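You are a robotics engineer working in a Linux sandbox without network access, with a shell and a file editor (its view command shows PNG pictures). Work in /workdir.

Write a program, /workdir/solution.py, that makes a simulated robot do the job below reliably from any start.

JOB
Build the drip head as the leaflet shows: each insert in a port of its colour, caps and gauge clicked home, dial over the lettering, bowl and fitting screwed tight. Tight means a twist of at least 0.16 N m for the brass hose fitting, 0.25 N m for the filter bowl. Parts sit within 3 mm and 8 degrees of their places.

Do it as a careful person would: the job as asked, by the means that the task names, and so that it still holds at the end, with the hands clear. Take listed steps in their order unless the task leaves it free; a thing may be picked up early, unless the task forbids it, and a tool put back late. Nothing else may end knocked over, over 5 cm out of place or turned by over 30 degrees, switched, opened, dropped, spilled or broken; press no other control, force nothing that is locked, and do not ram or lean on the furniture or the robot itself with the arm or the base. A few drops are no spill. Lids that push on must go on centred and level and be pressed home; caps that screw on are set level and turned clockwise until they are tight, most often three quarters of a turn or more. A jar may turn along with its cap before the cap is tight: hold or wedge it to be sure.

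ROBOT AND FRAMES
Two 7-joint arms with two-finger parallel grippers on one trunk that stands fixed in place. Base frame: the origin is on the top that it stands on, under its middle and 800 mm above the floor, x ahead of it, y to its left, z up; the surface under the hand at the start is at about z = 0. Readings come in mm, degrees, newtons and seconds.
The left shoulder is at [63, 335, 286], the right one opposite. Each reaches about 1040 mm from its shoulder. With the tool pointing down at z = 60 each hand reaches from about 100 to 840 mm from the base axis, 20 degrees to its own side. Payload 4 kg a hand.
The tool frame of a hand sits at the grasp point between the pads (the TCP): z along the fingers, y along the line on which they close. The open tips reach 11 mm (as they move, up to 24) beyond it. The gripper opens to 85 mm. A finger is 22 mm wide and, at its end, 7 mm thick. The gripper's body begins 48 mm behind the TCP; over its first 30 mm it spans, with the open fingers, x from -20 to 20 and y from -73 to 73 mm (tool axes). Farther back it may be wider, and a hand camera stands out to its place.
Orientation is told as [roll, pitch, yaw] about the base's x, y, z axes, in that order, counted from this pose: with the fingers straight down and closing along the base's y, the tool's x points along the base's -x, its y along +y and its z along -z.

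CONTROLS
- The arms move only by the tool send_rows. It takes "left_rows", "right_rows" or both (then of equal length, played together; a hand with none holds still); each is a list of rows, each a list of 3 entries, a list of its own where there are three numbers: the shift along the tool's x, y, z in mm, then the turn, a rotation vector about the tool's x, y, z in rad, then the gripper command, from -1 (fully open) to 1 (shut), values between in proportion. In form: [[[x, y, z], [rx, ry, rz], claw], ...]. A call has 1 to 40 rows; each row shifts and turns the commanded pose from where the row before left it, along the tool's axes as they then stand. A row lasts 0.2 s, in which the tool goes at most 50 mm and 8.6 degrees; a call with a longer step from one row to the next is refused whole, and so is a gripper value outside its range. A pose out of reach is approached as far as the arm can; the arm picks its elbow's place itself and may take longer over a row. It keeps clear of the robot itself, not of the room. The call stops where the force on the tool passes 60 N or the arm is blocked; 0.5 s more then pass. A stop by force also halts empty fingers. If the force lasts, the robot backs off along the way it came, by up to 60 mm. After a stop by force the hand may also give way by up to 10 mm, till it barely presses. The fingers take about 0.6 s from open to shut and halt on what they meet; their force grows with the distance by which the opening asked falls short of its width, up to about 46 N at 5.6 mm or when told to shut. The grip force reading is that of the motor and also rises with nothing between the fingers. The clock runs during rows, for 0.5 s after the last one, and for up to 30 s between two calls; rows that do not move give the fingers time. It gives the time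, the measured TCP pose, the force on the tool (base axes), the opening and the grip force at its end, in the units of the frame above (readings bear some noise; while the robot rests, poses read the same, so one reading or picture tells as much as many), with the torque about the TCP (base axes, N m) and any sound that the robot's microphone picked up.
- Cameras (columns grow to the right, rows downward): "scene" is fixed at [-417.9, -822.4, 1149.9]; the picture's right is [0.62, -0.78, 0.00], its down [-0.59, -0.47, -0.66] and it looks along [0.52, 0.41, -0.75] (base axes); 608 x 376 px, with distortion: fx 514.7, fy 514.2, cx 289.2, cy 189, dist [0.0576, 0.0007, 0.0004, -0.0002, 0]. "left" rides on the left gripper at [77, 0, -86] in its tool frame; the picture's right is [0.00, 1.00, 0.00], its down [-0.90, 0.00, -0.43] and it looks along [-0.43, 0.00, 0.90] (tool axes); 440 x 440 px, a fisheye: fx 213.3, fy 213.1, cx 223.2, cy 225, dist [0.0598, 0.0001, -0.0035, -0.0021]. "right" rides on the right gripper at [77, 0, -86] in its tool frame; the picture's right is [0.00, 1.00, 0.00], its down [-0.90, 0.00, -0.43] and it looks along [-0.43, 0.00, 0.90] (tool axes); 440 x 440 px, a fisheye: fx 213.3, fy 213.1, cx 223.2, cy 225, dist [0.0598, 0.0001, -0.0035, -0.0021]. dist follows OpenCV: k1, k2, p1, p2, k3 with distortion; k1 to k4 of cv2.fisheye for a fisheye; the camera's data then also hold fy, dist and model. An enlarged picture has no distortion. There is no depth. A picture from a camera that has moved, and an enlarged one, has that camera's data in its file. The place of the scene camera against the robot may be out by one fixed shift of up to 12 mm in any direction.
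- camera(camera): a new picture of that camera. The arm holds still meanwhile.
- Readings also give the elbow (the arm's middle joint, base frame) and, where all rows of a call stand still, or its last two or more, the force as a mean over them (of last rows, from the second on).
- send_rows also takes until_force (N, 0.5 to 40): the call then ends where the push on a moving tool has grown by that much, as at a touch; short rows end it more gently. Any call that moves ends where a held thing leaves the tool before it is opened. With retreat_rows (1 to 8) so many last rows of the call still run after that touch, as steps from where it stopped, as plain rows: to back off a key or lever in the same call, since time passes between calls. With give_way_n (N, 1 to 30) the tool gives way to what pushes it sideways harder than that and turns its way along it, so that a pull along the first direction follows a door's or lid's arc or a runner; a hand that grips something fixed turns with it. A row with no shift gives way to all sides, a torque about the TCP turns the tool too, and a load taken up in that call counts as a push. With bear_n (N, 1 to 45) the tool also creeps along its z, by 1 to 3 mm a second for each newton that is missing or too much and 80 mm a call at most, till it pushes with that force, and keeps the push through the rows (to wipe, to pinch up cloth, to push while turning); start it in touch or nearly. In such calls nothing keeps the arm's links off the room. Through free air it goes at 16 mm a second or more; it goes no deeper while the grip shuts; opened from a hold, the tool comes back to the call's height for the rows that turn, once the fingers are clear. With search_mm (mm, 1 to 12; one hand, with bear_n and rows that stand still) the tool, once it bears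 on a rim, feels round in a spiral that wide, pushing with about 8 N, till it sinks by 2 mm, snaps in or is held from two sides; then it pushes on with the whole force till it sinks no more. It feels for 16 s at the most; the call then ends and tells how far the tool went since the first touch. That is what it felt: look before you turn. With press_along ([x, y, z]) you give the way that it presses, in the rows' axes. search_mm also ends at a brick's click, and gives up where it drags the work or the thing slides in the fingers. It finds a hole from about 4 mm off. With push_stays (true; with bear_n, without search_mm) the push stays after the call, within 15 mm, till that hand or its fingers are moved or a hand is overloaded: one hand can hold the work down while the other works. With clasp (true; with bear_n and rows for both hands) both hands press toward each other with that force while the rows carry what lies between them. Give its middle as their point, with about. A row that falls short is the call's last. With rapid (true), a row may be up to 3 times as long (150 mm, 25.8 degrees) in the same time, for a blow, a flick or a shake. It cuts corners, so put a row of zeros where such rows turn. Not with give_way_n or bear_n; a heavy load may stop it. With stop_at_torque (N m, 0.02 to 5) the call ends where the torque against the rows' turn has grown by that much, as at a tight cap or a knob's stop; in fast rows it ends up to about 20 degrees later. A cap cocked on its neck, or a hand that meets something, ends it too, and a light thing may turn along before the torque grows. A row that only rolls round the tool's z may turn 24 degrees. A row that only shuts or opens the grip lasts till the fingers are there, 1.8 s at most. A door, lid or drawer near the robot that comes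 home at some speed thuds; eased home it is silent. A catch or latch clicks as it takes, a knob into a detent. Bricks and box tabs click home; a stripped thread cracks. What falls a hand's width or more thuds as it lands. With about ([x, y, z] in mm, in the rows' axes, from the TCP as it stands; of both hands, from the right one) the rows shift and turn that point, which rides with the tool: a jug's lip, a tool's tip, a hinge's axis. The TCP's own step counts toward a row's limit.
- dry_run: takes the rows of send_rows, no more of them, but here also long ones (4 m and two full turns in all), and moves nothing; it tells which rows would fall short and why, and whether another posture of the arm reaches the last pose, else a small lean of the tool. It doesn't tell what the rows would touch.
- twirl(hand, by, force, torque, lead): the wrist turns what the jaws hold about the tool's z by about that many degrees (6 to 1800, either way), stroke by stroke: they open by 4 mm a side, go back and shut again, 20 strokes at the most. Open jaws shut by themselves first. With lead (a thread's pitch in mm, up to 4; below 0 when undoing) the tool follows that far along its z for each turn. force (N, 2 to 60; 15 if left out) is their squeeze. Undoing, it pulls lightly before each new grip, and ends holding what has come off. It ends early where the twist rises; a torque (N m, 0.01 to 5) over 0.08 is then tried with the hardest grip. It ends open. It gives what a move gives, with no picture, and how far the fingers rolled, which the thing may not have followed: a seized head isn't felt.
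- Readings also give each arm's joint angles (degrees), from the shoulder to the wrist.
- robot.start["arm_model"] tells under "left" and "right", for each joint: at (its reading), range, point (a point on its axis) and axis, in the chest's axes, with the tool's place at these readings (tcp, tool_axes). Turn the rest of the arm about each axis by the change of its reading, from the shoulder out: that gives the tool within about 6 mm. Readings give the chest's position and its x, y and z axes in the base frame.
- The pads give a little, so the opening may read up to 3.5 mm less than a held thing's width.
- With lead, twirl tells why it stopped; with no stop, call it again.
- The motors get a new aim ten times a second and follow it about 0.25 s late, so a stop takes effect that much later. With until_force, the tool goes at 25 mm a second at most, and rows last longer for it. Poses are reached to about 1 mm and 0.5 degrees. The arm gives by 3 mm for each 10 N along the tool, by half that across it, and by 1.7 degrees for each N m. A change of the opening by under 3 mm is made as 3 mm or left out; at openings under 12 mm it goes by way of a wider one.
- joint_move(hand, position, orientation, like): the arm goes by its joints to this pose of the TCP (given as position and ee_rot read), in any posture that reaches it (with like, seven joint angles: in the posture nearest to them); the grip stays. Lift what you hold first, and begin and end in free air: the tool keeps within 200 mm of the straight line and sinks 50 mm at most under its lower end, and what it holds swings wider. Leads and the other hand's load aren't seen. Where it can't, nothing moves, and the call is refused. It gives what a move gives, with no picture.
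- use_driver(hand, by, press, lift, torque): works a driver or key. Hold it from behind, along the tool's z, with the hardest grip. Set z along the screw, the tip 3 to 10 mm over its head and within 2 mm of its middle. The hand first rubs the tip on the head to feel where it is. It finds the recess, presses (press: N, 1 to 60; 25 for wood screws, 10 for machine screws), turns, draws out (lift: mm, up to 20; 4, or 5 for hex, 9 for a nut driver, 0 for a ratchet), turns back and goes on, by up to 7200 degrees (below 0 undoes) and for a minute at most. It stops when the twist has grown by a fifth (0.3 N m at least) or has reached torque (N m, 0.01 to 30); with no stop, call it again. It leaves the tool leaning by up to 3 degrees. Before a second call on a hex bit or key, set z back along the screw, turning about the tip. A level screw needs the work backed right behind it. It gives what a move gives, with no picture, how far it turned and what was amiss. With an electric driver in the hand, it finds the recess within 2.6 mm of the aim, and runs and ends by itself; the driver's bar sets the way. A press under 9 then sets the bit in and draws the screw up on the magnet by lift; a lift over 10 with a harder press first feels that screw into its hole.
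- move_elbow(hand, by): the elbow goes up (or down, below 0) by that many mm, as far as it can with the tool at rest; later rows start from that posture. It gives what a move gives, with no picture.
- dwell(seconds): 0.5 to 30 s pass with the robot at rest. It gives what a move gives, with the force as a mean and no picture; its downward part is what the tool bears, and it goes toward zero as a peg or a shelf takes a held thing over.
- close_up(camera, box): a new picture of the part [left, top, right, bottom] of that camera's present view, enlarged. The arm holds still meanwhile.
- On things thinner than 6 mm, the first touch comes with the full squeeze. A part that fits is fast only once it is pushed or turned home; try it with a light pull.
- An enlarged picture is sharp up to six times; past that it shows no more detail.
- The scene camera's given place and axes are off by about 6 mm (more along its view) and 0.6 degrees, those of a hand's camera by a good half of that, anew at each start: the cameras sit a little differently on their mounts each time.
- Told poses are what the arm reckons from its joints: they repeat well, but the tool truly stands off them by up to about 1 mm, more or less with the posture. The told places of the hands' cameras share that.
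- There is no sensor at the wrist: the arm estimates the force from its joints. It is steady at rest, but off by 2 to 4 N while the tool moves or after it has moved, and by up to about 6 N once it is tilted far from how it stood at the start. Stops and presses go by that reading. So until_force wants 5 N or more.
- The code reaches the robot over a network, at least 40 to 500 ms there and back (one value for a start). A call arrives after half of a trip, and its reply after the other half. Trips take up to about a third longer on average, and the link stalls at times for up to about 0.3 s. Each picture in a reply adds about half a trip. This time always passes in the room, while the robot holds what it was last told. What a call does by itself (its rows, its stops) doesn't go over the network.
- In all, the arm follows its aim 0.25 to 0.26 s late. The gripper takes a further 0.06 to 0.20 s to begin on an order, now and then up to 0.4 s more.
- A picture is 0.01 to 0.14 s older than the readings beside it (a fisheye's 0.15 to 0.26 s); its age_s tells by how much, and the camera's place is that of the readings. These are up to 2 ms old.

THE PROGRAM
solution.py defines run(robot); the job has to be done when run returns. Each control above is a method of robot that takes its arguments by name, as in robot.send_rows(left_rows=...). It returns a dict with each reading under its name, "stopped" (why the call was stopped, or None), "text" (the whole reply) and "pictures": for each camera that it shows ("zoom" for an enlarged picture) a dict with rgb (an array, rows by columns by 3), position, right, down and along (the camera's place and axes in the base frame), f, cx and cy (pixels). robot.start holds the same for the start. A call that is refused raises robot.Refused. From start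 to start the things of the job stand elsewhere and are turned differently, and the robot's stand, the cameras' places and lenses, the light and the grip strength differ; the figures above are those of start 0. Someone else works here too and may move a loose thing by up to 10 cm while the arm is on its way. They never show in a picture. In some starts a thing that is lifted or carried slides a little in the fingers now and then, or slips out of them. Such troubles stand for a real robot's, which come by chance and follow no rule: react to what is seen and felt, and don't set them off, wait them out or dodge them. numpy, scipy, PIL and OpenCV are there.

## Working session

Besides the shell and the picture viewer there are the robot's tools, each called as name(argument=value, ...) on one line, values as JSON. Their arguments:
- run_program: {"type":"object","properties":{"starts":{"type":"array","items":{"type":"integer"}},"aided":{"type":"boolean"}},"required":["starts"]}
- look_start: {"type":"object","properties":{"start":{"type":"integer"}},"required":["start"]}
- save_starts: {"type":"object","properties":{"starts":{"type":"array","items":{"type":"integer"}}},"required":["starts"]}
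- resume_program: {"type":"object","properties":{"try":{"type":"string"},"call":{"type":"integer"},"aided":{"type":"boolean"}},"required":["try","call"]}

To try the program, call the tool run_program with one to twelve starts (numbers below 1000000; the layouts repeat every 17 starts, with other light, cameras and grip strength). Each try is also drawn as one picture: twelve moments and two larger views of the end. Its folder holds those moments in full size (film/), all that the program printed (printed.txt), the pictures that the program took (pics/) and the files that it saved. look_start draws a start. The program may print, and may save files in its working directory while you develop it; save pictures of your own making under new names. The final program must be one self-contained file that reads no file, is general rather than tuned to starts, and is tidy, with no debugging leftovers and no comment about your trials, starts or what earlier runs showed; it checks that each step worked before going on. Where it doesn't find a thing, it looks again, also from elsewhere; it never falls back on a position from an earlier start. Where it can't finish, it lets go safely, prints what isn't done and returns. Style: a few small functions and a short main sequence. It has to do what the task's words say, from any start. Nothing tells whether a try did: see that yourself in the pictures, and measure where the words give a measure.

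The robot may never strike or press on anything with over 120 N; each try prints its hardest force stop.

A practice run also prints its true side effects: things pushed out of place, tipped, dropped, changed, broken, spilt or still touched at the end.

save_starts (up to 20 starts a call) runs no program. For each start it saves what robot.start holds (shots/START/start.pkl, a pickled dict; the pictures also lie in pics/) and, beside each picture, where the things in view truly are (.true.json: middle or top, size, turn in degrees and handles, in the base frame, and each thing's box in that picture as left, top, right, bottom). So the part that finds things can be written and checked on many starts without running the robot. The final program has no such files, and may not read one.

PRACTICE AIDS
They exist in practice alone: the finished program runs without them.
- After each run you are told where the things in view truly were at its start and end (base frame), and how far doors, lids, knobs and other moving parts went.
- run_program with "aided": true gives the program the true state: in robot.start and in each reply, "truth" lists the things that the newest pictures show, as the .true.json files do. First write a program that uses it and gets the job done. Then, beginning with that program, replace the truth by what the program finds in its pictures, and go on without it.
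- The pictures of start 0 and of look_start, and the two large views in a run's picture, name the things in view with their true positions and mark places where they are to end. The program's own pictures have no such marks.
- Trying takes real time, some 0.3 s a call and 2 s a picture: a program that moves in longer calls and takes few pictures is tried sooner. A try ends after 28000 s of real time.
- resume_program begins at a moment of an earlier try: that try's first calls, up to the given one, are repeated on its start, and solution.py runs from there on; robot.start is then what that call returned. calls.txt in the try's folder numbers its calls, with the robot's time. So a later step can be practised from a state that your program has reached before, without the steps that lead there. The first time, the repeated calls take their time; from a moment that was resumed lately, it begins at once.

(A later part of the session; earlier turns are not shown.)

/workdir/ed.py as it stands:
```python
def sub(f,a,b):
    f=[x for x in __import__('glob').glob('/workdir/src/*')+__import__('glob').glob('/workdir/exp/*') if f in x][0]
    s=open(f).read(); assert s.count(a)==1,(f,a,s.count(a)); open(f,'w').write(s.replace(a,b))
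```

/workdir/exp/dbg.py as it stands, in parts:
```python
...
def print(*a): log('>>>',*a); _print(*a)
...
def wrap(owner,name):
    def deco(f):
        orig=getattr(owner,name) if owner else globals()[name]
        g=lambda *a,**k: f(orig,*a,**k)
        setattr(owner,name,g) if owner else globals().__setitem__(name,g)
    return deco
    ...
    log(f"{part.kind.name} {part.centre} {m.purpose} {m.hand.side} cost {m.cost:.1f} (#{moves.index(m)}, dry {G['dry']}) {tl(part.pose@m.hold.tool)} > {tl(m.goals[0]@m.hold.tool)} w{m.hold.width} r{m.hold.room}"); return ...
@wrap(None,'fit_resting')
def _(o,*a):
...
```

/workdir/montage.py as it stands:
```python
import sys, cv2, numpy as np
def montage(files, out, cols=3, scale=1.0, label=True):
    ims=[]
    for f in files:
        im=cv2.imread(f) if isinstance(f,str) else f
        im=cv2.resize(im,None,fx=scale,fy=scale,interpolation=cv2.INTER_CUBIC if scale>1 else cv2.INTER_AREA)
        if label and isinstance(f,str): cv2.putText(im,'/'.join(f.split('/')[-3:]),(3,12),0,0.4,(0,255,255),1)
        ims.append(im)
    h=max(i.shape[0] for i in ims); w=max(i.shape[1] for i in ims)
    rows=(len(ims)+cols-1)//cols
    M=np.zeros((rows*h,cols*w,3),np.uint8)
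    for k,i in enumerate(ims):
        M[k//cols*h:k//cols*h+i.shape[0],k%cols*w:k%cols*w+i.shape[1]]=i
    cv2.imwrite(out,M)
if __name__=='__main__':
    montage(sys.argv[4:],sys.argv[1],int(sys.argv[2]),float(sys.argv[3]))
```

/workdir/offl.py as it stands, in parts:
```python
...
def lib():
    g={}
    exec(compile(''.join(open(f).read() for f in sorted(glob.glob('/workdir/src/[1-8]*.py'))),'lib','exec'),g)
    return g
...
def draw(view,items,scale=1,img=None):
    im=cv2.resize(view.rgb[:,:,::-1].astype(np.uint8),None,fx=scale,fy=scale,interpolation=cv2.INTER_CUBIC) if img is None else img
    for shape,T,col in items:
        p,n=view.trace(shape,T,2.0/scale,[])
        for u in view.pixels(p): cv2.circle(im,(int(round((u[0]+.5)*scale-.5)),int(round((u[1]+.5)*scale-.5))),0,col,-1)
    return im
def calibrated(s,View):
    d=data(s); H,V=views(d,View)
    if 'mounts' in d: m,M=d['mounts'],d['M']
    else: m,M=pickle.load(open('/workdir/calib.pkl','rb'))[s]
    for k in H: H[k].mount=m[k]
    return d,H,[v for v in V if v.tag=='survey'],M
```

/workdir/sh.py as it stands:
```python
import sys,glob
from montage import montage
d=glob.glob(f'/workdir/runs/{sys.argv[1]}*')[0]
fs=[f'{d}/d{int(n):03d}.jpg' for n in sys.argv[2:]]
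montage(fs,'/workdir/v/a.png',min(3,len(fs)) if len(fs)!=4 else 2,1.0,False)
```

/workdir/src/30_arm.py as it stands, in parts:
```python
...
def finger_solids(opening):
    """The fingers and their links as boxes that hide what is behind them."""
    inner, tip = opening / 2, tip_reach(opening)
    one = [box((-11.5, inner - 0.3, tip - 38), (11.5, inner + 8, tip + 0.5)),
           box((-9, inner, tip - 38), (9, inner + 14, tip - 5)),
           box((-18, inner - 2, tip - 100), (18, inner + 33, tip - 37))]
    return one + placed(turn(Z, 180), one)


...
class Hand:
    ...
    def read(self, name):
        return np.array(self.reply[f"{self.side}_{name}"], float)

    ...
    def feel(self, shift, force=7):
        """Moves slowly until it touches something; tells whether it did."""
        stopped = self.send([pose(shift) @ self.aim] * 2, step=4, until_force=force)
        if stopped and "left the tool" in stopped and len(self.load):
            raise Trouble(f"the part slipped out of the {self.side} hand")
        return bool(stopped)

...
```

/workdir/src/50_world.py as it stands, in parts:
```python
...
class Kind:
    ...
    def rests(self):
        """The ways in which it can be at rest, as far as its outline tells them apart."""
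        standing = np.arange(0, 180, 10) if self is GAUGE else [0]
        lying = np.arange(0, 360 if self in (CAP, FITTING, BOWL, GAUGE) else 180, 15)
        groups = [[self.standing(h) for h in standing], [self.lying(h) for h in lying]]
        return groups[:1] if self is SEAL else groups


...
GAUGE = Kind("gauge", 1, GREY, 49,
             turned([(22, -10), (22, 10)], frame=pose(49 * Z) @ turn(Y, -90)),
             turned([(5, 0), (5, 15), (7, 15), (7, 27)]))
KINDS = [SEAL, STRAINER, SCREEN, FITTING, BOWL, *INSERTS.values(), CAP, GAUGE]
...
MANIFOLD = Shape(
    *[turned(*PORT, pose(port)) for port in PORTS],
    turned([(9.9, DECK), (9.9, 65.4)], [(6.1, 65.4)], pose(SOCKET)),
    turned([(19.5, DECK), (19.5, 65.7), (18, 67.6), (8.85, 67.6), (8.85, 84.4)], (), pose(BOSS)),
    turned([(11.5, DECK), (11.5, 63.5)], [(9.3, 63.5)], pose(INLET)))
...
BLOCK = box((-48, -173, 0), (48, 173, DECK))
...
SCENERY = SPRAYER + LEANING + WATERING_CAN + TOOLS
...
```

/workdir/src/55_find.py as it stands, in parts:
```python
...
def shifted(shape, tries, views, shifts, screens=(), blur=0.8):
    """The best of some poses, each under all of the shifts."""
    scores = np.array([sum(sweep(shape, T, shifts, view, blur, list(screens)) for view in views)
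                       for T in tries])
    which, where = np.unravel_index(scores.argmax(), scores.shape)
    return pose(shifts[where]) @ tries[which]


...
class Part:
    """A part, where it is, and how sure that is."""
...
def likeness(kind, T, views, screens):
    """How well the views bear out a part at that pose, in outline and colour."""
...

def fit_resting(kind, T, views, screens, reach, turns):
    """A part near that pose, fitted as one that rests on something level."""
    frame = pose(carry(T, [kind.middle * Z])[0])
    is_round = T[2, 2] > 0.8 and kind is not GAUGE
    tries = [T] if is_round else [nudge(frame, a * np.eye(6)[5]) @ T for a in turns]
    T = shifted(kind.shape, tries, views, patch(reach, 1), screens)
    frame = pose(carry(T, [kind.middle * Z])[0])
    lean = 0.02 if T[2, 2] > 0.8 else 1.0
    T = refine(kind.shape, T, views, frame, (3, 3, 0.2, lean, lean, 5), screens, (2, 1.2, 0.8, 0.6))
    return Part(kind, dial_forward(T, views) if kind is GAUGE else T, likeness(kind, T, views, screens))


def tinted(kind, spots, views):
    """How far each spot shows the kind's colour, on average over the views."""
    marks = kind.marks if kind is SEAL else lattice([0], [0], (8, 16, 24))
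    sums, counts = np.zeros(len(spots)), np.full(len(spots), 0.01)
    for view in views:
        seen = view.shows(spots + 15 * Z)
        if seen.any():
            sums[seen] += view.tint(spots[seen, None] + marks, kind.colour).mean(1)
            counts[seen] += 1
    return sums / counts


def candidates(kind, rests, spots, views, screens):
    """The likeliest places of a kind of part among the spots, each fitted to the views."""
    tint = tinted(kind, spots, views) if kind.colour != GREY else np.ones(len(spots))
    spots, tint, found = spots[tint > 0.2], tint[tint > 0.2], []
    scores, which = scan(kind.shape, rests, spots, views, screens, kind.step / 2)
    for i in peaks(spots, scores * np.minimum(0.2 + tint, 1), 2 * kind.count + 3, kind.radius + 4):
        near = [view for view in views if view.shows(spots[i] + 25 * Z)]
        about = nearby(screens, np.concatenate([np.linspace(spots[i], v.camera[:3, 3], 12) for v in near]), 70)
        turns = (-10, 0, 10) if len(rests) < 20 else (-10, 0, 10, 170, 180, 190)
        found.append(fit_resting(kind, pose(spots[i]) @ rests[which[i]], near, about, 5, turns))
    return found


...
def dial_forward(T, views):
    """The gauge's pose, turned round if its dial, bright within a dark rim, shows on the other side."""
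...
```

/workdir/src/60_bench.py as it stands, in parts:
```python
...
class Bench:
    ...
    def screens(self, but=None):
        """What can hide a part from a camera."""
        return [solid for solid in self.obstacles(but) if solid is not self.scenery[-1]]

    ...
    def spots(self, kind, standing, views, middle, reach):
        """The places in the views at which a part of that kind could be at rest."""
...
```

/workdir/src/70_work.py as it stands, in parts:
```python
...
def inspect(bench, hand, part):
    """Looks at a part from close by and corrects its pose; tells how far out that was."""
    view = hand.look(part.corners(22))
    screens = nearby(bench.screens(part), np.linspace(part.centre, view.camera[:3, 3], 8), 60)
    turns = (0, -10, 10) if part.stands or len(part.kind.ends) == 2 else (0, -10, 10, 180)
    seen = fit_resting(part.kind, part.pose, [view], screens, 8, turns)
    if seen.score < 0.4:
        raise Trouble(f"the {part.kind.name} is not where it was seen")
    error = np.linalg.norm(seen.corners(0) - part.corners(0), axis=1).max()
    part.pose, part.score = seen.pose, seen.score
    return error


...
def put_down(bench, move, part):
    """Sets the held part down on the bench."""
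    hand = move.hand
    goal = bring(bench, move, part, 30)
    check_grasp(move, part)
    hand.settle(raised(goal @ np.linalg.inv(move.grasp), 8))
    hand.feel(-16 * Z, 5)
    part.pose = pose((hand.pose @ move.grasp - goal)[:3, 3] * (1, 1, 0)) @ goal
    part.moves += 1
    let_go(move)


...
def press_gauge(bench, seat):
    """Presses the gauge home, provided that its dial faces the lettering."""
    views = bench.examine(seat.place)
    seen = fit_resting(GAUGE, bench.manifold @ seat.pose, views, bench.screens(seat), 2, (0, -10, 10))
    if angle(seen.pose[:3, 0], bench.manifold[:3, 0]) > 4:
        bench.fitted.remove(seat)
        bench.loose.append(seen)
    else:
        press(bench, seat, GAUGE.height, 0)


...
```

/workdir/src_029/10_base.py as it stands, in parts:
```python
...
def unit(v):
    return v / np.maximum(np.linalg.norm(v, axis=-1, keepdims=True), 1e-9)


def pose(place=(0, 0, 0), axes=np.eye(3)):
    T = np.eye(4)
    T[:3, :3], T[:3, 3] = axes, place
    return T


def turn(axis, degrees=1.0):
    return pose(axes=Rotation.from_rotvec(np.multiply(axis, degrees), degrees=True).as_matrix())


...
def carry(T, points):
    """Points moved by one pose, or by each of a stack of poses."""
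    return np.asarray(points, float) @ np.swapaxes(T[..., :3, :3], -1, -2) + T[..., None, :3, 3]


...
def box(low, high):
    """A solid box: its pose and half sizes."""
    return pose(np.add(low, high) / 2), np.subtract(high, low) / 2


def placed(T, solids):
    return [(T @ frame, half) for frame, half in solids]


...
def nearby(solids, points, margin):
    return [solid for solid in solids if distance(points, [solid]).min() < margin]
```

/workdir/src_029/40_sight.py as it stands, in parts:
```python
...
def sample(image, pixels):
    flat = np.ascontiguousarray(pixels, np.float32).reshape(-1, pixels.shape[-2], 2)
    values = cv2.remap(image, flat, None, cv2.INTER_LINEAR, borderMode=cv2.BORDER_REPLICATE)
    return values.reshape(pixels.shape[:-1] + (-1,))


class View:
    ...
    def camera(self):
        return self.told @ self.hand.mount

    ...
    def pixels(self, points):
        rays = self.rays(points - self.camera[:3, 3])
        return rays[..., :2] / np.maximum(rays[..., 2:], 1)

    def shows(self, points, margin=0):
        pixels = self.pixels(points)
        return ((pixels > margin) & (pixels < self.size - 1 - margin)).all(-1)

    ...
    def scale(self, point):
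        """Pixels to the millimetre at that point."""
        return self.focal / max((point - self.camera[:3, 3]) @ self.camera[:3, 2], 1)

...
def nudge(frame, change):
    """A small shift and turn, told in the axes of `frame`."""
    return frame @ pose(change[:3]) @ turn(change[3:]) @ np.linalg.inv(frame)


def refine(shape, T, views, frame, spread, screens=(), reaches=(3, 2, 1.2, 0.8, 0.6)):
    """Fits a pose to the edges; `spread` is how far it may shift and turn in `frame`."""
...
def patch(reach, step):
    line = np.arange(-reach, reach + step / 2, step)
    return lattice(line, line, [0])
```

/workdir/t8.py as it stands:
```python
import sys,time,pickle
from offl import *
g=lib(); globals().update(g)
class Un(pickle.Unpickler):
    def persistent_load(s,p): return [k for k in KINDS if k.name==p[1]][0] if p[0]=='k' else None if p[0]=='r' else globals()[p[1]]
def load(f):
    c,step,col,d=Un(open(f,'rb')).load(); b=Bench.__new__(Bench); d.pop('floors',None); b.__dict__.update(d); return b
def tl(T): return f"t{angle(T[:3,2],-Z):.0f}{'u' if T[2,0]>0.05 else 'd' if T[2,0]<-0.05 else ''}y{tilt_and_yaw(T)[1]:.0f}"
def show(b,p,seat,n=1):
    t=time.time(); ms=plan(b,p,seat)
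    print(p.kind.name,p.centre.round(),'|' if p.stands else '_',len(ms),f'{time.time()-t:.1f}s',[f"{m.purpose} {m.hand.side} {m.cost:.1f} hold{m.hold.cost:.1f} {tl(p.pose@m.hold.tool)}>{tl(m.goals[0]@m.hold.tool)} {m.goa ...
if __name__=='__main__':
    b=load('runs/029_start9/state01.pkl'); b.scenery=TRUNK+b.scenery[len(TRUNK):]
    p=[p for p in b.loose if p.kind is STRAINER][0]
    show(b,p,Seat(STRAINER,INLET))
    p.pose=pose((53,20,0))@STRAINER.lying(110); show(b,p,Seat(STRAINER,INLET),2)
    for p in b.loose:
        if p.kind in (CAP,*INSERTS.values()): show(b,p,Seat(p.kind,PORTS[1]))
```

run_program(starts=[0,9], aided=true)

```text
start 0: the program crashed; ended at 325 s after 208 calls; force stops 0; side effects: none; picture: runs/031_start0/film.png
truly, at the start (base frame, mm): red flow insert middle [249.0, -427.0, 27.0], turned -33.0 degrees; green flow insert middle [190.0, -524.0, 14.0], turned -43.0 degrees; blue flow insert middle [400.0, -368.0, 27.0], turned 155.0 degrees; blue flow insert middle [288.0, -469.0, 27.0], turned -151.0 degrees; red flow insert middle [213.0, -480.0, 27.0], turned 80.0 degrees; green flow insert middle [379.0, -540.0, 7.0], turned -179.0 degrees; inlet strainer middle [244.0, 93.0, 27.0], turned -161.0 degrees; orange seal middle [298.0, 145.0, 24.0], turned -90.0 degrees; filter screen middle [203.0, -18.0, 38.0], turned -13.0 degrees; barbed cap middle [108.0, -423.0, 14.0], turned 23.0 degrees; barbed cap middle [205.0, -243.0, 37.0], turned -90.0 degrees; barbed cap middle [256.0, -386.0, 27.0], turned -13.0 degrees; barbed cap middle [181.0, -563.0, 14.0], turned 58.0 degrees; barbed cap middle [165.0, -466.0, 15.0], turned -102.0 degrees; barbed cap middle [141.0, -515.0, 14.0], turned 8.0 degrees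; brass hose fitting middle [167.0, 206.0, 17.0], turned -72.0 degrees
truly, at the end (base frame, mm): red flow insert middle [249.0, -427.0, 27.0], turned -33.0 degrees; green flow insert middle [190.0, -524.0, 14.0], turned -43.0 degrees; blue flow insert middle [400.0, -368.0, 27.0], turned 155.0 degrees; blue flow insert middle [288.0, -469.0, 27.0], turned -151.0 degrees; red flow insert middle [213.0, -480.0, 27.0], turned 80.0 degrees; green flow insert middle [379.0, -540.0, 7.0], turned -179.0 degrees; inlet strainer middle [244.0, 93.0, 27.0], turned -161.0 degrees; orange seal middle [300.0, -86.0, 65.0], turned -41.0 degrees; filter screen middle [203.0, -18.0, 38.0], turned -13.0 degrees; barbed cap middle [108.0, -423.0, 14.0], turned 23.0 degrees; barbed cap middle [205.0, -243.0, 37.0], turned -90.0 degrees; barbed cap middle [256.0, -386.0, 27.0], turned -13.0 degrees; barbed cap middle [181.0, -563.0, 14.0], turned 58.0 degrees; barbed cap middle [165.0, -466.0, 15.0], turned -102.0 degrees; barbed cap middle [141.0, -515.0, 14.0], turned 8.0 degrees; brass hose fitting middle [167.0, 206.0, 17.0], turned -72.0 degrees
is not to be seen in its seat.
Traceback (most recent call last):
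  File "solution.py", line 1541, in <lambda>
    g=lambda *a,**k: f(orig,*a,**k)
                     ~^^^^^^^^^^^^^
  File "solution.py", line 1634, in _
    try: o(G['robot'])
         ~^^^^^^^^^^^^
  File "solution.py", line 1495, in run
    fit(bench, SEAL, BOSS, press, 6, 42)
    ~~~^^^^^^^^^^^^^^^^^^^^^^^^^^^^^^^^^
  File "solution.py", line 1541, in <lambda>
    g=lambda *a,**k: f(orig,*a,**k)
                     ~^^^^^^^^^^^^^
  File "solution.py", line 1625, in _
    o(b,kind,place,*a); save(b); log('DONE',G['step'],kind.name)
    ~^^^^^^^^^^^^^^^^^
  File "solution.py", line 1476, in fit
    advance(bench, seat)
    ~~~~~~~^^^^^^^^^^^^^
  File "solution.py", line 1333, in advance
    part = bench.part = bench.choose(seat.kind)
                        ~~~~~~~~~~~~^^^^^^^^^^^
  File "solution.py", line 997, in choose
    self.survey()
    ~~~~~~~~~~~^^
  File "solution.py", line 987, in survey
    self.detect(views, self.origin[:3, 3], far + 110, 0.25)
    ~~~~~~~~~~~^^^^^^^^^^^^^^^^^^^^^^^^^^^^^^^^^^^^^^^^^^^^
  File "solution.py", line 1541, in <lambda>
    g=lambda *a,**k: f(orig,*a,**k)
                     ~^^^^^^^^^^^^^
  File "solution.py", line 1560, in _
    old=list(b.loose); o(b,views,*a)
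                       ~^^^^^^^^^^^^
  File "solution.py", line 970, in detect
    for part in candidates(kind, rests, spots, views, screens):
                ~~~~~~~~~~^^^^^^^^^^^^^^^^^^^^^^^^^^^^^^^^^^^^
  File "solution.py", line 788, in candidates
    tint = tinted(kind, spots, views) if kind.colour != GREY else np.ones(len(spots))
           ~~~~~~^^^^^^^^^^^^^^^^^^^^
  File "solution.py", line 781, in tinted
    sums[seen] += view.tint(spots[seen, None] + marks, kind.colour).mean(1)
                  ~~~~~~~~~^^^^^^^^^^^^^^^^^^^^^^^^^^^^^^^^^^^^^^^^
  File "solution.py", line 454, in tint
    rgb = sample(self.soft, pixels)
  File "solution.py", line 396, in sample
    values = cv2.remap(image, flat, None, cv2.INTER_LINEAR, borderMode=cv2.BORDER_REPLICATE)
cv2.error: OpenCV(4.12.0) /io/opencv/modules/imgproc/src/imgwarp.cpp:1713: error: (-215:Assertion failed) dst.cols < SHRT_MAX && dst.rows < SHRT_MAX && src.cols < SHRT_MAX && src.rows < SHRT_MAX in function 'remap'

start 9: the program crashed; ended at 1200 s after 833 calls; force stops 0; side effects: none; picture: runs/031_start9/film.png
truly, at the start (base frame, mm): red flow insert middle [177.0, -331.0, 14.0], turned 179.0 degrees; green flow insert middle [209.0, -111.0, 27.0], turned 97.0 degrees; blue flow insert middle [372.0, -146.0, 27.0], turned 158.0 degrees; blue flow insert middle [287.0, -227.0, 27.0], turned 122.0 degrees; red flow insert middle [259.0, -327.0, 7.0], turned 96.0 degrees; green flow insert middle [227.0, -42.0, 27.0], turned 107.0 degrees; inlet strainer middle [240.0, 383.0, 27.0], turned 175.0 degrees; orange seal middle [298.0, 345.0, 24.0], turned -90.0 degrees; filter screen middle [280.0, 283.0, 38.0], turned 11.0 degrees; barbed cap middle [288.0, -169.0, 27.0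], turned 39.0 degrees; barbed cap middle [203.0, 128.0, 27.0], turned -43.0 degrees; barbed cap middle [106.0, 215.0, 14.0], turned 149.0 degrees; barbed cap middle [148.0, -289.0, 14.0], turned -109.0 degrees; barbed cap middle [476.0, -364.0, 14.0], turned -23.0 degrees; barbed cap middle [173.0, -236.0, 15.0], turned -116.0 degrees; brass hose fitting middle [238.0, 443.0, 17.0], turned 35.0 degrees
truly, at the end (base frame, mm): red flow insert middle [177.0, -331.0, 14.0], turned 179.0 degrees; green flow insert middle [209.0, -111.0, 27.0], turned 97.0 degrees; blue flow insert middle [372.0, -146.0, 27.0], turned 158.0 degrees; blue flow insert middle [287.0, -227.0, 27.0], turned 122.0 degrees; red flow insert middle [259.0, -327.0, 7.0], turned 96.0 degrees; green flow insert middle [227.0, -42.0, 27.0], turned 107.0 degrees; inlet strainer middle [297.0, 187.0, 63.0], turned 40.0 degrees; orange seal middle [297.0, 117.0, 52.0], turned -15.0 degrees; filter screen middle [280.0, 283.0, 38.0], turned 11.0 degrees; barbed cap middle [288.0, -169.0, 27.0], turned 39.0 degrees; barbed cap middle [203.0, 129.0, 27.0], turned -43.0 degrees; barbed cap middle [106.0, 215.0, 14.0], turned 149.0 degrees; barbed cap middle [148.0, -289.0, 14.0], turned -109.0 degrees; barbed cap middle [476.0, -364.0, 14.0], turned -23.0 degrees; barbed cap middle [173.0, -237.0, 15.0], turned -110.0 degrees; brass hose fitting middle [297.0, 187.0, 78.0], turned 108.0 degrees
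 place.
Trying again: neither hand gets at the screen.
Traceback (most recent call last):
  File "solution.py", line 1541, in <lambda>
    g=lambda *a,**k: f(orig,*a,**k)
                     ~^^^^^^^^^^^^^
  File "solution.py", line 1634, in _
    try: o(G['robot'])
         ~^^^^^^^^^^^^
  File "solution.py", line 1498, in run
    fit(bench, SCREEN, BOSS)
    ~~~^^^^^^^^^^^^^^^^^^^^^
  File "solution.py", line 1541, in <lambda>
    g=lambda *a,**k: f(orig,*a,**k)
                     ~^^^^^^^^^^^^^
  File "solution.py", line 1625, in _
    o(b,kind,place,*a); save(b); log('DONE',G['step'],kind.name)
    ~^^^^^^^^^^^^^^^^^
  File "solution.py", line 1476, in fit
    advance(bench, seat)
    ~~~~~~~^^^^^^^^^^^^^
  File "solution.py", line 1333, in advance
    part = bench.part = bench.choose(seat.kind)
                        ~~~~~~~~~~~~^^^^^^^^^^^
  File "solution.py", line 997, in choose
    self.survey()
    ~~~~~~~~~~~^^
  File "solution.py", line 987, in survey
    self.detect(views, self.origin[:3, 3], far + 110, 0.25)
    ~~~~~~~~~~~^^^^^^^^^^^^^^^^^^^^^^^^^^^^^^^^^^^^^^^^^^^^
  File "solution.py", line 1541, in <lambda>
    g=lambda *a,**k: f(orig,*a,**k)
                     ~^^^^^^^^^^^^^
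  File "solution.py", line 1560, in _
    old=list(b.loose); o(b,views,*a)
                       ~^^^^^^^^^^^^
  File "solution.py", line 970, in detect
    for part in candidates(kind, rests, spots, views, screens):
                ~~~~~~~~~~^^^^^^^^^^^^^^^^^^^^^^^^^^^^^^^^^^^^
  File "solution.py", line 788, in candidates
    tint = tinted(kind, spots, views) if kind.colour != GREY else np.ones(len(spots))
           ~~~~~~^^^^^^^^^^^^^^^^^^^^
  File "solution.py", line 781, in tinted
    sums[seen] += view.tint(spots[seen, None] + marks, kind.colour).mean(1)
                  ~~~~~~~~~^^^^^^^^^^^^^^^^^^^^^^^^^^^^^^^^^^^^^^^^
  File "solution.py", line 454, in tint
    rgb = sample(self.soft, pixels)
  File "solution.py", line 396, in sample
    values = cv2.remap(image, flat, None, cv2.INTER_LINEAR, borderMode=cv2.BORDER_REPLICATE)
cv2.error: OpenCV(4.12.0) /io/opencv/modules/imgproc/src/imgwarp.cpp:1713: error: (-215:Assertion failed) dst.cols < SHRT_MAX && dst.rows < SHRT_MAX && src.cols < SHRT_MAX && src.rows < SHRT_MAX in function 'remap'
```

```bash
cd /workdir; sed -n 19,200p runs/031_start0/log.txt | cut -c1-220; echo; sed -n 19,200p runs/031_start9/log.txt | cut -c1-260 | grep -v '  found' | head -90
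```

```text
[101 153s 189r] ['green', 'red', 'blue', 'blue', 'green', 'red']
[101 153s 189r] SAVED 0
[104 194s 217r] seal [298.5 144.8  24. ] seat left cost 1.8 (#0, dry 0) t0y0 > t0y45 w26 r19
[105 194s 218r]   inspect 0.86 moved 0.5 err [ 0.2 -0.6  0. ] tilt 0 #1
[107 198s 222r]   feel False went 45.4/45 side [ 0.4 -0.2  0. ] F [ 0.2 -3.4  1.5]
[112 205s 235r]   refit True [78. 78.] by [-0.1 -1.4] at [298.  -83.8] yaw -0.01 #2
[116 210s 243r]   seated False 1 [22. 14. 17. 19. 19. 21. 20.] err [-2.   2.2  5.6] tilt 18 #3
[116 210s 243r] >>> Trying again: the seal is not to be seen in its seat.
[128 233s 266r]   refit True [67. 50. 58. 57. 68. 49. 57. 56.] by [0.2 0.3] at [298.2 -83.4] yaw 0.03 #4
[128 233s 266r]   seated False 4 [28. 26. 26. 29. 28. 29. 29.] err [-1.8  2.6  5.6] tilt 18 #5
[208 325s 373r] end

[103 171s 203r] ['green', 'red', 'blue', 'blue', 'green', 'red']
[103 171s 203r] SAVED 0
[107 213s 231r] seal [297.8 344.9  24. ] seat right cost 3.1 (#0, dry 0) t7uy-105 > t7uy-30 w26 r19
[108 213s 233r]   inspect 0.87 moved 0.3 err [-0.3 -0.3  0. ] tilt 0 #1
[110 218s 237r]   feel False went 45.1/45 side [ 0.3 -0.   0. ] F [-1.2 -0.1  2.2]
[115 227s 254r]   refit True [77. 76.] by [-0.9  0.4] at [297.4 116.9] yaw -0.20 #2
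[120 234s 264r]   seated True 1 [55.] err [ 0.4 -0.1  4.6] tilt 7 #3
[123 238s 268r]   refit True [57. 53.] by [-0.1  0.3] at [306.8 111.7] yaw -0.07 #4
[123 238s 268r]   over seal right t8uy-30 dry 0
[138 255s 305r]     ! None stopped in row 6 (right hand): the held thing left the tool; the commanded pose is now the measured one
[139 257s 307r]   press rightt8uy-30 73.4:2 69.5:5 66.7:7 62.2:8 57.4:9 55.2:13 55.0:20 54.7:30 54.7:39 54.1:48 53.9:53 [-7.  -9.2 52.7] err [ 0.3  0.1 -0. ] tilt 0
[139 257s 307r] DONE 1 seal
[141 264s 314r] strainer [239.4 382.8  27. ] seat right cost 2.7 (#0, dry 0) t10uy-120 > t10uy105 w16 r7
[142 264s 315r]   inspect 0.91 moved 0.3 err [-0.2 -0.3 -0. ] tilt 0 #5
[144 269s 319r]   feel False went 44.6/45 side [ 0.  -0.4 -0.1] F [-1.6 -1.   1.1]
[149 279s 334r]   held 0.79 slid [0.  0.3 1.3] rot [-0.2  0.  -0. ] op 16.0 err [-0.2  0.6 -1.9] tilt 0 #6
[149 279s 334r]   refit True [70. 72.] by [-0.1 -0.7] at [297.3 186.5] yaw -0.07 #7
[153 285s 343r]   feel False went 18.4/18 side [0.3 0.  0. ] F [ 0.1 -0.1  0.7]
[156 289s 348r]   seated True 1 [82.] err [-0.7 -0.5 -0. ] tilt 0 #8
[156 289s 348r] DONE 2 strainer
[158 294s 354r] fitting [230.8 453.7  16.7] stand right cost 13.7 (#0, dry 0) t42dy131 > t50uy-30 w33.4 r7
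[159 294s 355r]   inspect 0.61 moved 91.1 err [-15.2  21.4  -0.4] tilt 90 #9
[163 311s 369r] fitting [230.1 453.7  16.7] stand left cost 8.7 (#0, dry 0) t40uy124 > t50dy-90 w33.4 r7
[164 311s 370r]   inspect 0.68 moved 91.0 err [ 0.1 -0.4 -0.3] tilt 90 #10
[168 327s 384r] fitting [230.6 453.2  16.6] stand right cost 13.2 (#0, dry 0) t42dy131 > t50uy-30 w33.4 r7
[169 327s 385r]   inspect 0.56 moved 91.0 err [-15.   21.4  -0.4] tilt 90 #11
[173 343s 398r] fitting [230.3 453.7  16.6] stand left cost 8.8 (#0, dry 0) t40uy124 > t50dy-90 w33.4 r7
[174 343s 399r]   inspect 0.68 moved 91.3 err [ 0.2 -0.7 -0.4] tilt 90 #12
[174 343s 399r] >>> Trying again: the fitting does not keep its place.
[189 377s 428r]   refit True [87. 89. 87. 85. 87. 88. 87. 85.] by [-0.2  0.3] at [297.1 186.7] yaw -0.29 #13
[189 377s 428r]   seated False 4 [5. 5. 7.] err [  59.1 -256.3   67. ] tilt 90 #14
[207 426s 472r] fitting [230.8 454.1  16.7] stand right cost 14.0 (#0, dry 0) t42dy130 > t50uy-30 w33.4 r7
[208 426s 473r]   inspect 0.59 moved 90.5 err [-14.9  21.6  -0.4] tilt 90 #19
[212 443s 486r] fitting [230.5 453.8  16.6] stand left cost 8.8 (#0, dry 0) t40uy125 > t50dy-90 w33.4 r7
[213 443s 487r]   inspect 0.68 moved 91.3 err [ 0.2 -0.6 -0.4] tilt 90 #20
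[217 460s 502r] fitting [230.8 453.   16.6] stand right cost 13.9 (#0, dry 0) t42dy131 > t50uy-30 w33.4 r7
[218 460s 503r]   inspect 0.62 moved 91.8 err [-15.3  22.   -0.4] tilt 90 #21
[222 476s 516r] fitting [230.  454.2  16.6] stand left cost 8.7 (#0, dry 0) t40uy124 > t50dy-90 w33.4 r7
[223 476s 517r]   inspect 0.68 moved 91.9 err [ 0.2 -0.7 -0.4] tilt 90 #22
[223 476s 517r] >>> Trying again: the fitting does not keep its place.
[238 509s 547r]   refit True [84. 88. 86. 86. 84. 88. 86. 86.] by [ 0.1 -0.1] at [297.2 186.6] yaw -0.36 #23
[238 509s 547r]   seated False 4 [3. 4. 6.] err [  59.2 -256.4   67. ] tilt 90 #24
[256 556s 584r] bowl [286.5 426.1  26.5] stand right cost 10.7 (#0, dry 0) t28uy-98 > t60dy105 w53.2 r7
[257 556s 584r]   inspect 0.56 moved 94.6  #29
[261 572s 598r] bowl [285.8 426.5  26.6] stand left cost 10.1 (#0, dry 0) t49uy88 > t40dy-165 w53.2 r7
[262 572s 599r]   inspect 0.54 moved 96.2  #30
[266 588s 611r] bowl [283.  428.7  26.7] stand right cost 11.2 (#0, dry 0) t27uy-99 > t60dy105 w53.2 r7
[267 588s 612r]   inspect 0.64 moved 96.9  #31
[271 604s 625r] bowl [285.8 429.9  26.7] stand left cost 9.6 (#0, dry 0) t40uy85 > t50dy-90 w53.2 r7
[272 604s 625r]   inspect 0.50 moved 98.5  #32
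[272 604s 625r] >>> Trying again: the bowl does not keep its place.
[287 637s 653r]   refit True [87. 88. 84. 85. 87. 88. 84. 85.] by [0.2 0.1] at [297.4 186.7] yaw -0.32 #33
[287 637s 653r]   seated False 4 [4. 4. 7.] err [  59.4 -256.4   67. ] tilt 90 #34
[305 687s 695r] fitting [230.9 454.2  16.7] stand right cost 14.0 (#0, dry 0) t42dy130 > t50uy-30 w33.4 r7
[306 687s 696r]   inspect 0.61 moved 89.8 err [-14.6  20.7  -0.4] tilt 90 #39
[310 703s 709r] fitting [230.8 453.   16.6] stand left cost 8.7 (#0, dry 0) t40uy125 > t50dy-90 w33.4 r7
[311 703s 710r]   inspect 0.68 moved 90.2 err [-0.1 -0.5 -0.4] tilt 90 #40
[315 720s 725r] fitting [230.5 453.1  16.6] stand right cost 14.0 (#0, dry 0) t42dy131 > t50uy-30 w33.4 r7
[316 720s 725r]   inspect 0.62 moved 91.4 err [-15.   21.9  -0.4] tilt 90 #41
[320 736s 738r] fitting [230.3 454.2  16.6] stand left cost 8.6 (#0, dry 0) t40uy124 > t50dy-90 w33.4 r7
[321 736s 739r]   inspect 0.69 moved 91.8 err [ 0.1 -0.8 -0.4] tilt 90 #42
[321 736s 739r] >>> Trying again: the fitting does not keep its place.
[336 770s 767r]   refit True [84. 87. 84. 85. 85. 86. 85. 84.] by [-0.2 -0.1] at [297.2 186.6] yaw -0.37 #43
[336 770s 767r]   seated False 4 [4. 4. 6.] err [  59.2 -256.4   67. ] tilt 90 #44
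[352 806s 798r] bowl [287.4 431.4  26.6] stand left cost 9.9 (#0, dry 0) t44uy87 > t50dy-90 w53.2 r7
[353 806s 798r]   inspect 0.41 moved 4.3  #49
[355 810s 803r] bowl [284.3 430.9  26.6] stand left cost 10.6 (#0, dry 0) t37uy84 > t60dy-75 w53.2 r7
[356 810s 804r]   inspect 0.58 moved 6.8  #50
[358 816s 809r] bowl [283.8 428.2  26.7] stand left cost 11.2 (#0, dry 0) t51uy87 > t50dy-150 w53.2 r7
[359 816s 810r]   inspect 0.61 moved 2.2  #51
[363 823s 817r]   feel False went 44.8/45 side [ 0.1 -0.1  0.1] F [0.  1.2 0.1]
[368 834s 836r]   held 0.28 slid [0.6 0.2 1.8] rot [-0.  -1.1 -0.1] op 53.8  #52
[372 840s 843r]   feel True went 2.6/16 side [ 0.1 -0.2  0. ] F [-0.3  0.3  1.2]
[376 852s 855r] fitting [230.9 454.1  16.7] stand left cost 8.6 (#0, dry 0) t50uy-55 > t40dy105 w33.4 r7
[377 852s 856r]   inspect 0.70 moved 1.0 err [-0.2  1.  -0.3] tilt 90 #53
[379 857s 861r]   feel False went 43.7/45 side [-0.5  0.   0.4] F [-0.4  2.2  2.7]
[384 869s 879r]   held 0.72 slid [-0.6 -0.2 -0.5] rot [-0.  -0.7  0.1] op 33.5 err [-0.1  0.   0.4] tilt 0 #54
[387 874s 886r]   feel True went 8.3/16 side [ 0.5 -0.4  0. ] F [0.1 2.7 2.7]
[391 883s 895r] fitting [310.8 475.   16. ] seat left cost 1.0 (#0, dry 0) t0y-135 > t0y90 w33.4 r7
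[392 883s 895r]   inspect 0.68 moved 0.4 err [-0.6 -0.  -0.1] tilt 0 #55
[396 890s 901r]   feel False went 45.1/45 side [-0.3  0.1  0. ] F [-0.2  3.   1.7]
[401 900s 917r]   held 0.63 slid [-0.4  0.2 -0.3] rot [ 0.1 -0.2  0. ] op 33.1 err [-0.6 -0.4  0.8] tilt 1 #56
[401 900s 917r]   refit True [74. 72.] by [-0.2 -0.1] at [297.  186.5] yaw -0.37 #57
[405 907s 927r]   feel True went 26.4/31 side [0.  0.3 0. ] F [0.4 1.2 1.3]
[408 911s 931r]   seated True 1 [67.] err [ 0.  -0.6 -0. ] tilt 0 #58
[413 923s 943r]   refit True [64. 85.] by [ 2.3 -0.4] at [297.6 -88.9] yaw -0.16 #59
[413 923s 943r]   over fitting right t15dy90 dry 0
[417 929s 950r]   feel True went 8.4/20 side [ 0.  -0.3  0. ] F [-1.4 -2.   3.6]
[418 931s 955r]     send_rows None {} [[296.7, -88.8, 74.9]] [-2.5, -4.5, 19.4]
[421 936s 969r]   refit True [81. 81.] by [-0.9  1.3] at [297.4 187.4] yaw 0.02 #60
```

```bash
cd /workdir && sed -n 19,400p runs/031_start9/log.txt | cut -c1-300 | grep -v '  found' | sed -n 91,130p; python3 sh.py 031_start9 9 10 29 30 52 59 && cp v/a.png v/b.png && python3 sh.py 031_start0 2 3 5
```

```text
[421 936s 969r]   over fitting left t0y-90 dry 0
[424 942s 983r]   feel False went 29.6/30 side [-0.1  0.3  0. ] F [-1.5  1.5  1.3]
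[425 993s 1136r]     twirl None {'fingers rolled': 720.0, 'strokes': 5} [[297.2, 187.1, 87.3]] [-2.7, -3.8, 19.5]
[426 1026s 1254r]     twirl the twist at the wrist rose to the torque asked for {'fingers rolled': 322.0, 'strokes': 4} [[297.3, 186.6, 85.3]] [-2.6, -3.6, 19.3]
[428 1030s 1264r]   screw None err [ 0.4  0.3 -0. ] tilt 0
[428 1030s 1264r] DONE 3 fitting
[663 1042s 1391r]   noway 72 232 right hand would fall short: row 4, 5, 6, 7, 8, 9, 10, 11, 12 (row 4: joint 1 at its end (1 is at the shoulder); short by 40.0 mm and 51.0 degrees; another posture of the arm reaches the last pose)
[663 1042s 1391r] >>> Trying again: neither hand gets at the screen.
[734 1127s 1426r]   refit True [91. 91.] by [-0.2 -0.4] at [297.2 117. ] yaw -0.05 #61
[734 1127s 1426r]   seated False 1 [5.] err [  17.2 -166.    54.6] tilt 0 #62
[833 1199s 1506r] end
```

View /workdir/v/b.png

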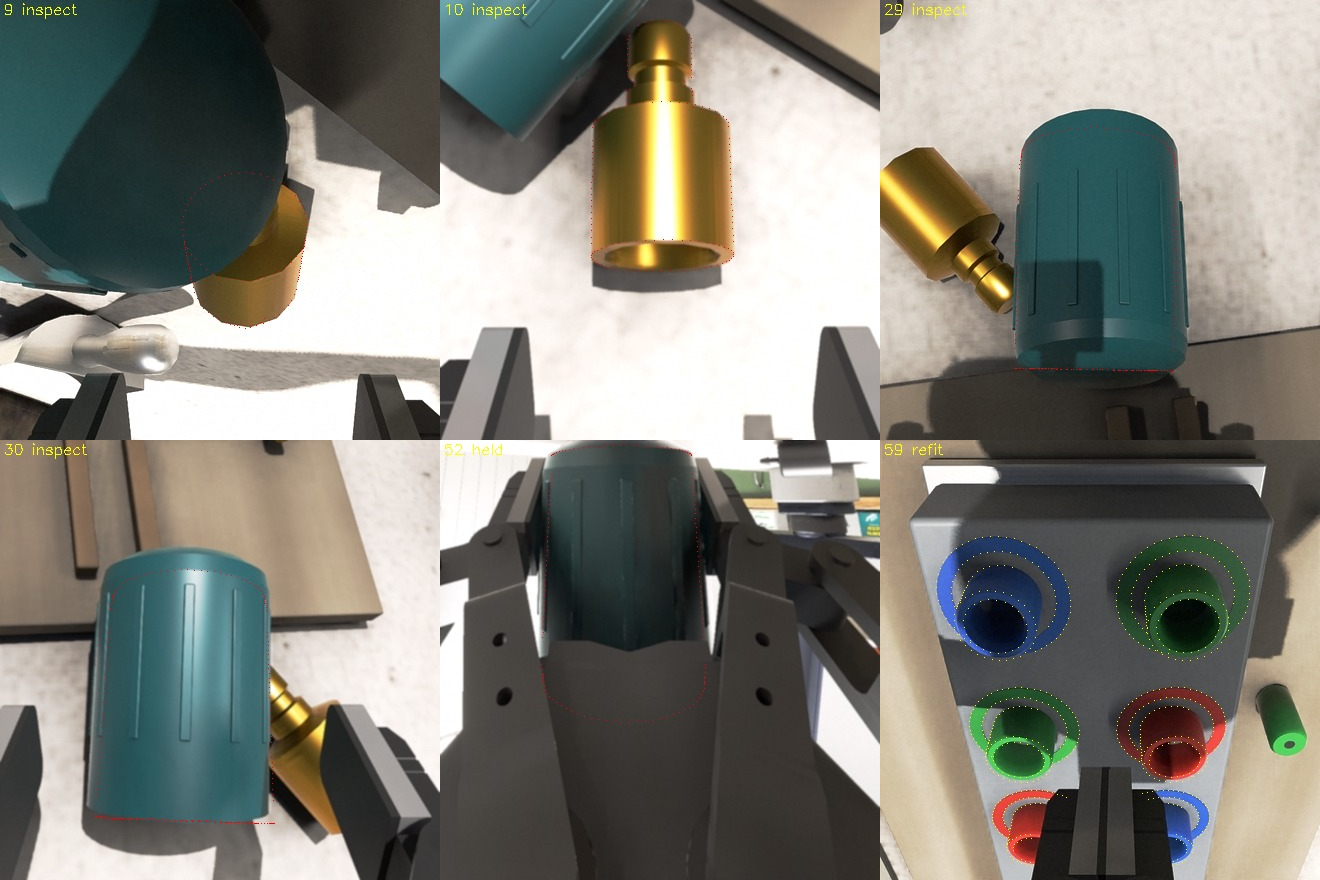

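View /workdir/v/a.png

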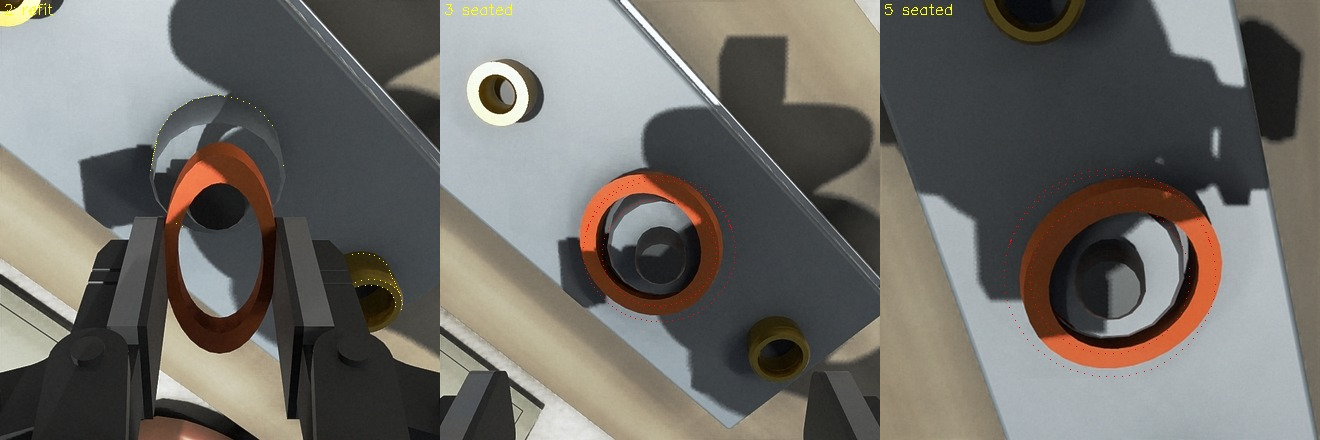

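```bash
cd /workdir && cat > d9.py <<'EOF'
from t8 import *
import pickle
for k in range(4):
    b=load(f'runs/031_start9/state0{k}.pkl')
    for h in b.hands: print(k,h.side,h.pose[:3,3].round(),tl(h.pose),h.read('joint angles'),h.read('elbow'))
s=pickle.load(open('shots/0/start.pkl','rb'))
for side in ('left','right'):
    print(side, {k:v for k,v in s['arm_model'][side].items() if k!='joints'} if isinstance(s['arm_model'][side],dict) else '')
    m=s['arm_model'][side]
    for j in (m['joints'] if isinstance(m,dict) else m): print('  ',j)
EOF
python3 d9.py; sed -n '429,436p' runs/031_start9/calls.txt
```

```text
0 left [319. 414. 331.] t0y-90 [-25.   -4.7  -6.2 106.5  -0.5  78.2 -71.2] [ 26.2 320.2 705. ]
0 right [ 231. -620.  339.] t0y90 [ 47.1 -14.1  93.2  98.3  14.3  81.2 -46.1] [   2.9 -409.2  696.1]
1 left [228. 621. 341.] t0y-90 [-43.2   3.3  18.2  97.1  -1.   79.9 -28.6] [ 74.8 352.1 705.8]
1 right [307. 111. 125.] t8uy-30 [ 42.6  39.5 -21.5  89.    6.4  53.7  86.6] [ 260.  -154.1  612. ]
2 left [228. 621. 341.] t0y-90 [-43.2   3.3  18.2  97.1  -1.   79.9 -28.6] [ 74.8 352.1 705.8]
2 right [293. 200. 161.] t10uy105 [  84.8   52.4   37.3   58.8  -21.6   82.9 -129.2] [ 97.    4.1 539. ]
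3 left [297. 186. 155.] t1y-26 [-25.8  31.1 -78.6 127.1  38.9  53.9 129. ] [246.1 432.  649.1]
3 right [297. -89. 140.] t15dy90 [ 159.   -27.4  111.8  131.9   29.9   29.6 -157.7] [ 240.9 -384.   662. ]
left {'at': [31.8, 30.88, -16.75, 54.56, 8.56, 95.56, 134.55], 'range': [[-175.0, 175.0], [-126.0, 126.0], [-175.0, 175.0], [2.0, 145.0], [-175.0, 175.0], [-117.0, 117.0], [-175.0, 175.0]], 'point': [[60.0, 330.0, -128.3], [62.8, 334.6, 0.0], [158.0, 283.1, 180.6], [245.2, 221.8, 362.1], [386.1, 69.6, 383.3], [460.0, -5.6, 393.6], [459.9, -5.7, 226.1]], 'axis': [[0.0, 0.0, -1.0], [0.527, 0.8499, 0.0], [0.4362, -0.2705, 0.8583], [0.7148, 0.6835, -0.1479], [0.6982, -0.7092, 0.0972], [0.7126, 0.7016, 0.0002], [0.0003, -0.0001, -1.0]], 'slides': [False, False, False, False, False, False, False], 'tcp': [460.0, -5.8, 84.1], 'tool_axes': [[-1.0, 0.0, -0.0003], [0.0, 1.0, -0.0001], [0.0003, -0.0001, -1.0]]}
429 1031.9 s dry_run
430 1040.6 s send_rows
431 1042.0 s send_rows
432 1042.3 s dry_run
433 1042.5 s dry_run
434 1042.8 s dry_run
435 1043.1 s dry_run
436 1043.3 s dry_runTraceback (most recent call last):
  File "/workdir/d9.py", line 10, in <module>
    for j in (m['joints'] if isinstance(m,dict) else m): print('  ',j)
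              ~^^^^^^^^^^
KeyError: 'joints'
```

```bash
cd /workdir && python3 - <<'EOF'
from ed import sub
sub('40_','''    flat = np.ascontiguousarray(pixels, np.float32).reshape(-1, pixels.shape[-2], 2)
    values = cv2.remap(image, flat, None, cv2.INTER_LINEAR, borderMode=cv2.BORDER_REPLICATE)
    return values.reshape(pixels.shape[:-1] + (-1,))''','''    count = pixels.size // 2
    rows = np.resize(np.float32(pixels), (count // 256 + 1, 256, 2))
    values = cv2.remap(image, rows, None, cv2.INTER_LINEAR, borderMode=cv2.BORDER_REPLICATE)
    return values.reshape(-1, 3)[:count].reshape(*pixels.shape[:-1], 3)''')
sub('30_','''    """The fingers and their links as boxes that hide what is behind them."""''','''    """The fingers, their links and the palm as boxes that hide what is behind them."""''')
sub('30_','''    return one + placed(turn(Z, 180), one)''','''    return one + placed(turn(Z, 180), one) + [box((-21, -42, -100), (21, 42, -47))]''')
s=open('src/55_find.py').read()
a,b=s.index('def fit_resting'),s.index('def tinted')
s=s[:a]+'''def fit_resting(kind, T, views, screens, reach):
    """A part near that pose, fitted as one that rests on something level."""
    frame, stands = pose(carry(T, [kind.middle * Z])[0]), T[2, 2] > 0.8
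    turns = [0] if stands and kind is not GAUGE else range(-12, 13, 4)
    T = shifted(kind.shape, [nudge(frame, a * np.eye(6)[5]) @ T for a in turns], views, patch(reach, 1), screens)
    frame, lean = pose(carry(T, [kind.middle * Z])[0]), 0.02 if stands else 1.0
    T = refine(kind.shape, T, views, frame, (3, 3, 0.2, lean, lean, 5), screens, (2, 1.2, 0.8, 0.6))
    return Part(kind, dial_forward(T, views) if kind is GAUGE else T, likeness(kind, T, views, screens))


def fit_either_way(kind, T, views, screens, reach, margin):
    """The same, but a lying part is taken to point the other way if that fits better by the margin."""
    seen = fit_resting(kind, T, views, screens, reach)
    if seen.stands or len(kind.ends) == 2 or seen.score < 0.2:
        return seen
    other = fit_resting(kind, nudge(pose(seen.centre), 180 * np.eye(6)[5]) @ seen.pose, views, screens, reach)
    return other if other.score > seen.score + margin else seen


'''+s[b:]
s=s.replace('''        turns = (-10, 0, 10) if len(rests) < 20 else (-10, 0, 10, 170, 180, 190)
        found.append(fit_resting(kind, pose(spots[i]) @ rests[which[i]], near, about, 5, turns))''','''        found.append(fit_either_way(kind, pose(spots[i]) @ rests[which[i]], near, about, 5, 0))''')
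open('src/55_find.py','w').write(s)
sub('70_','''    turns = (0, -10, 10) if part.stands or len(part.kind.ends) == 2 else (0, -10, 10, 180)
    seen = fit_resting(part.kind, part.pose, [view], screens, 8, turns)''','''    seen = fit_either_way(part.kind, part.pose, [view], screens, 8, 0.1)''')
sub('70_','bench.screens(seat), 2, (0, -10, 10))','bench.screens(seat), 2)')
sub('70_','hand.feel(-16 * Z, 5)','hand.feel(-16 * Z, 6)')
sub('dbg.py',"@wrap(None,'fit_resting')","@wrap(None,'fit_either_way')")
EOF
cat t6.py | head -50; ls runs/031_start9/pics | head -5; ls runs/031_start9/pics | wc -l
```

```text
from offl import *
globals().update(lib())
ims=[]
for s,names in ((9,('gauge','seal','fitting')),(10,('gauge','seal')),(0,('gauge',))):
    d,H,V,M=calibrated(s,View)
    F=pickle.load(open(f'found{s}.pkl','rb'))
    for n,T,sc in F:
        if n in names:
            k=[k for k in KINDS if k.name==n][0]; c=carry(T,[k.middle*Z])[0]
            for v in [v for v in V if v.shows(c,30)][:4 if n=='gauge' else 2]:
                u=v.pixels(c); r=int(45*v.scale(c))
                im=cv2.getRectSubPix(v.rgb[:,:,::-1].astype(np.uint8),(2*r,2*r),tuple(map(float,u)))
                im=cv2.resize(im,(200,200),interpolation=cv2.INTER_CUBIC); cv2.putText(im,f'{s} {n}',(2,12),0,0.4,(0,0,255)); ims.append(im)
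montage(ims,'v/a.png',6)
000_left.json
000_left.png
000_right.json
000_right.png
000_scene.json
282
```

```bash
cd /workdir && cat > t9.py <<'EOF'
from offl import *
globals().update(lib())
ims=[]
K={k.name:k for k in KINDS}
for s in range(11):
    d,H,V,M=calibrated(s,View)
    F=[Part(K[n],T,sc) for n,T,sc in pickle.load(open(f'found{s}.pkl','rb'))]
    out=[]
    for p in F:
        if (not p.stands and len(p.kind.ends)==1) or p.kind is GAUGE:
            scr=placed(M,SCENERY+MANIFOLD.solids+[BLOCK])+[x for q in F if q is not p for x in q.solids]
            near=[v for v in V if v.shows(p.centre)]
            scr=nearby(scr,np.concatenate([np.linspace(p.centre,v.camera[:3,3],12) for v in near]),70)
            a=fit_resting(p.kind,p.pose,near,scr,5)
            if not p.stands:
                b=fit_resting(p.kind,nudge(pose(a.centre),180*np.eye(6)[5])@a.pose,near,scr,5)
                out.append(f'{p.kind.name[0]} {a.score:.2f}/{b.score:.2f}')
            if p.kind is GAUGE:
                for v in sorted([v for v in near if v.shows(a.centre,25)],key=lambda v:-abs(a.pose[:3,0]@unit(v.camera[:3,3]-a.centre)))[:2]:
                    im=draw(v,[(GAUGE.shape,a.pose,(0,0,255))],2); u=v.pixels(a.centre)*2; r=int(2*42*v.scale(a.centre))
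                    im=cv2.resize(cv2.getRectSubPix(im,(2*r,2*r),tuple(map(float,u))),(170,170))
                    cv2.putText(im,f"{s} {'dial' if a.pose[:3,0]@(v.camera[:3,3]-a.centre)<0 else 'back'} {a.score:.2f}",(2,12),0,0.45,(0,255,255)); ims.append(im)
    print(s,'  '.join(out),flush=True)
montage(ims,'v/a.png',8)
EOF
time python3 t9.py
```

```text
Traceback (most recent call last):
  File "/workdir/t9.py", line 14, in <module>
    a=fit_resting(p.kind,p.pose,near,scr,5)
  File "lib", line 770, in fit_resting
  File "lib", line 757, in likeness
  File "lib", line 458, in tint
  File "lib", line 398, in sample
ValueError: cannot reshape array of size 256 into shape (3)

real	0m1.294s
user	0m1.191s
sys	0m0.215s
```

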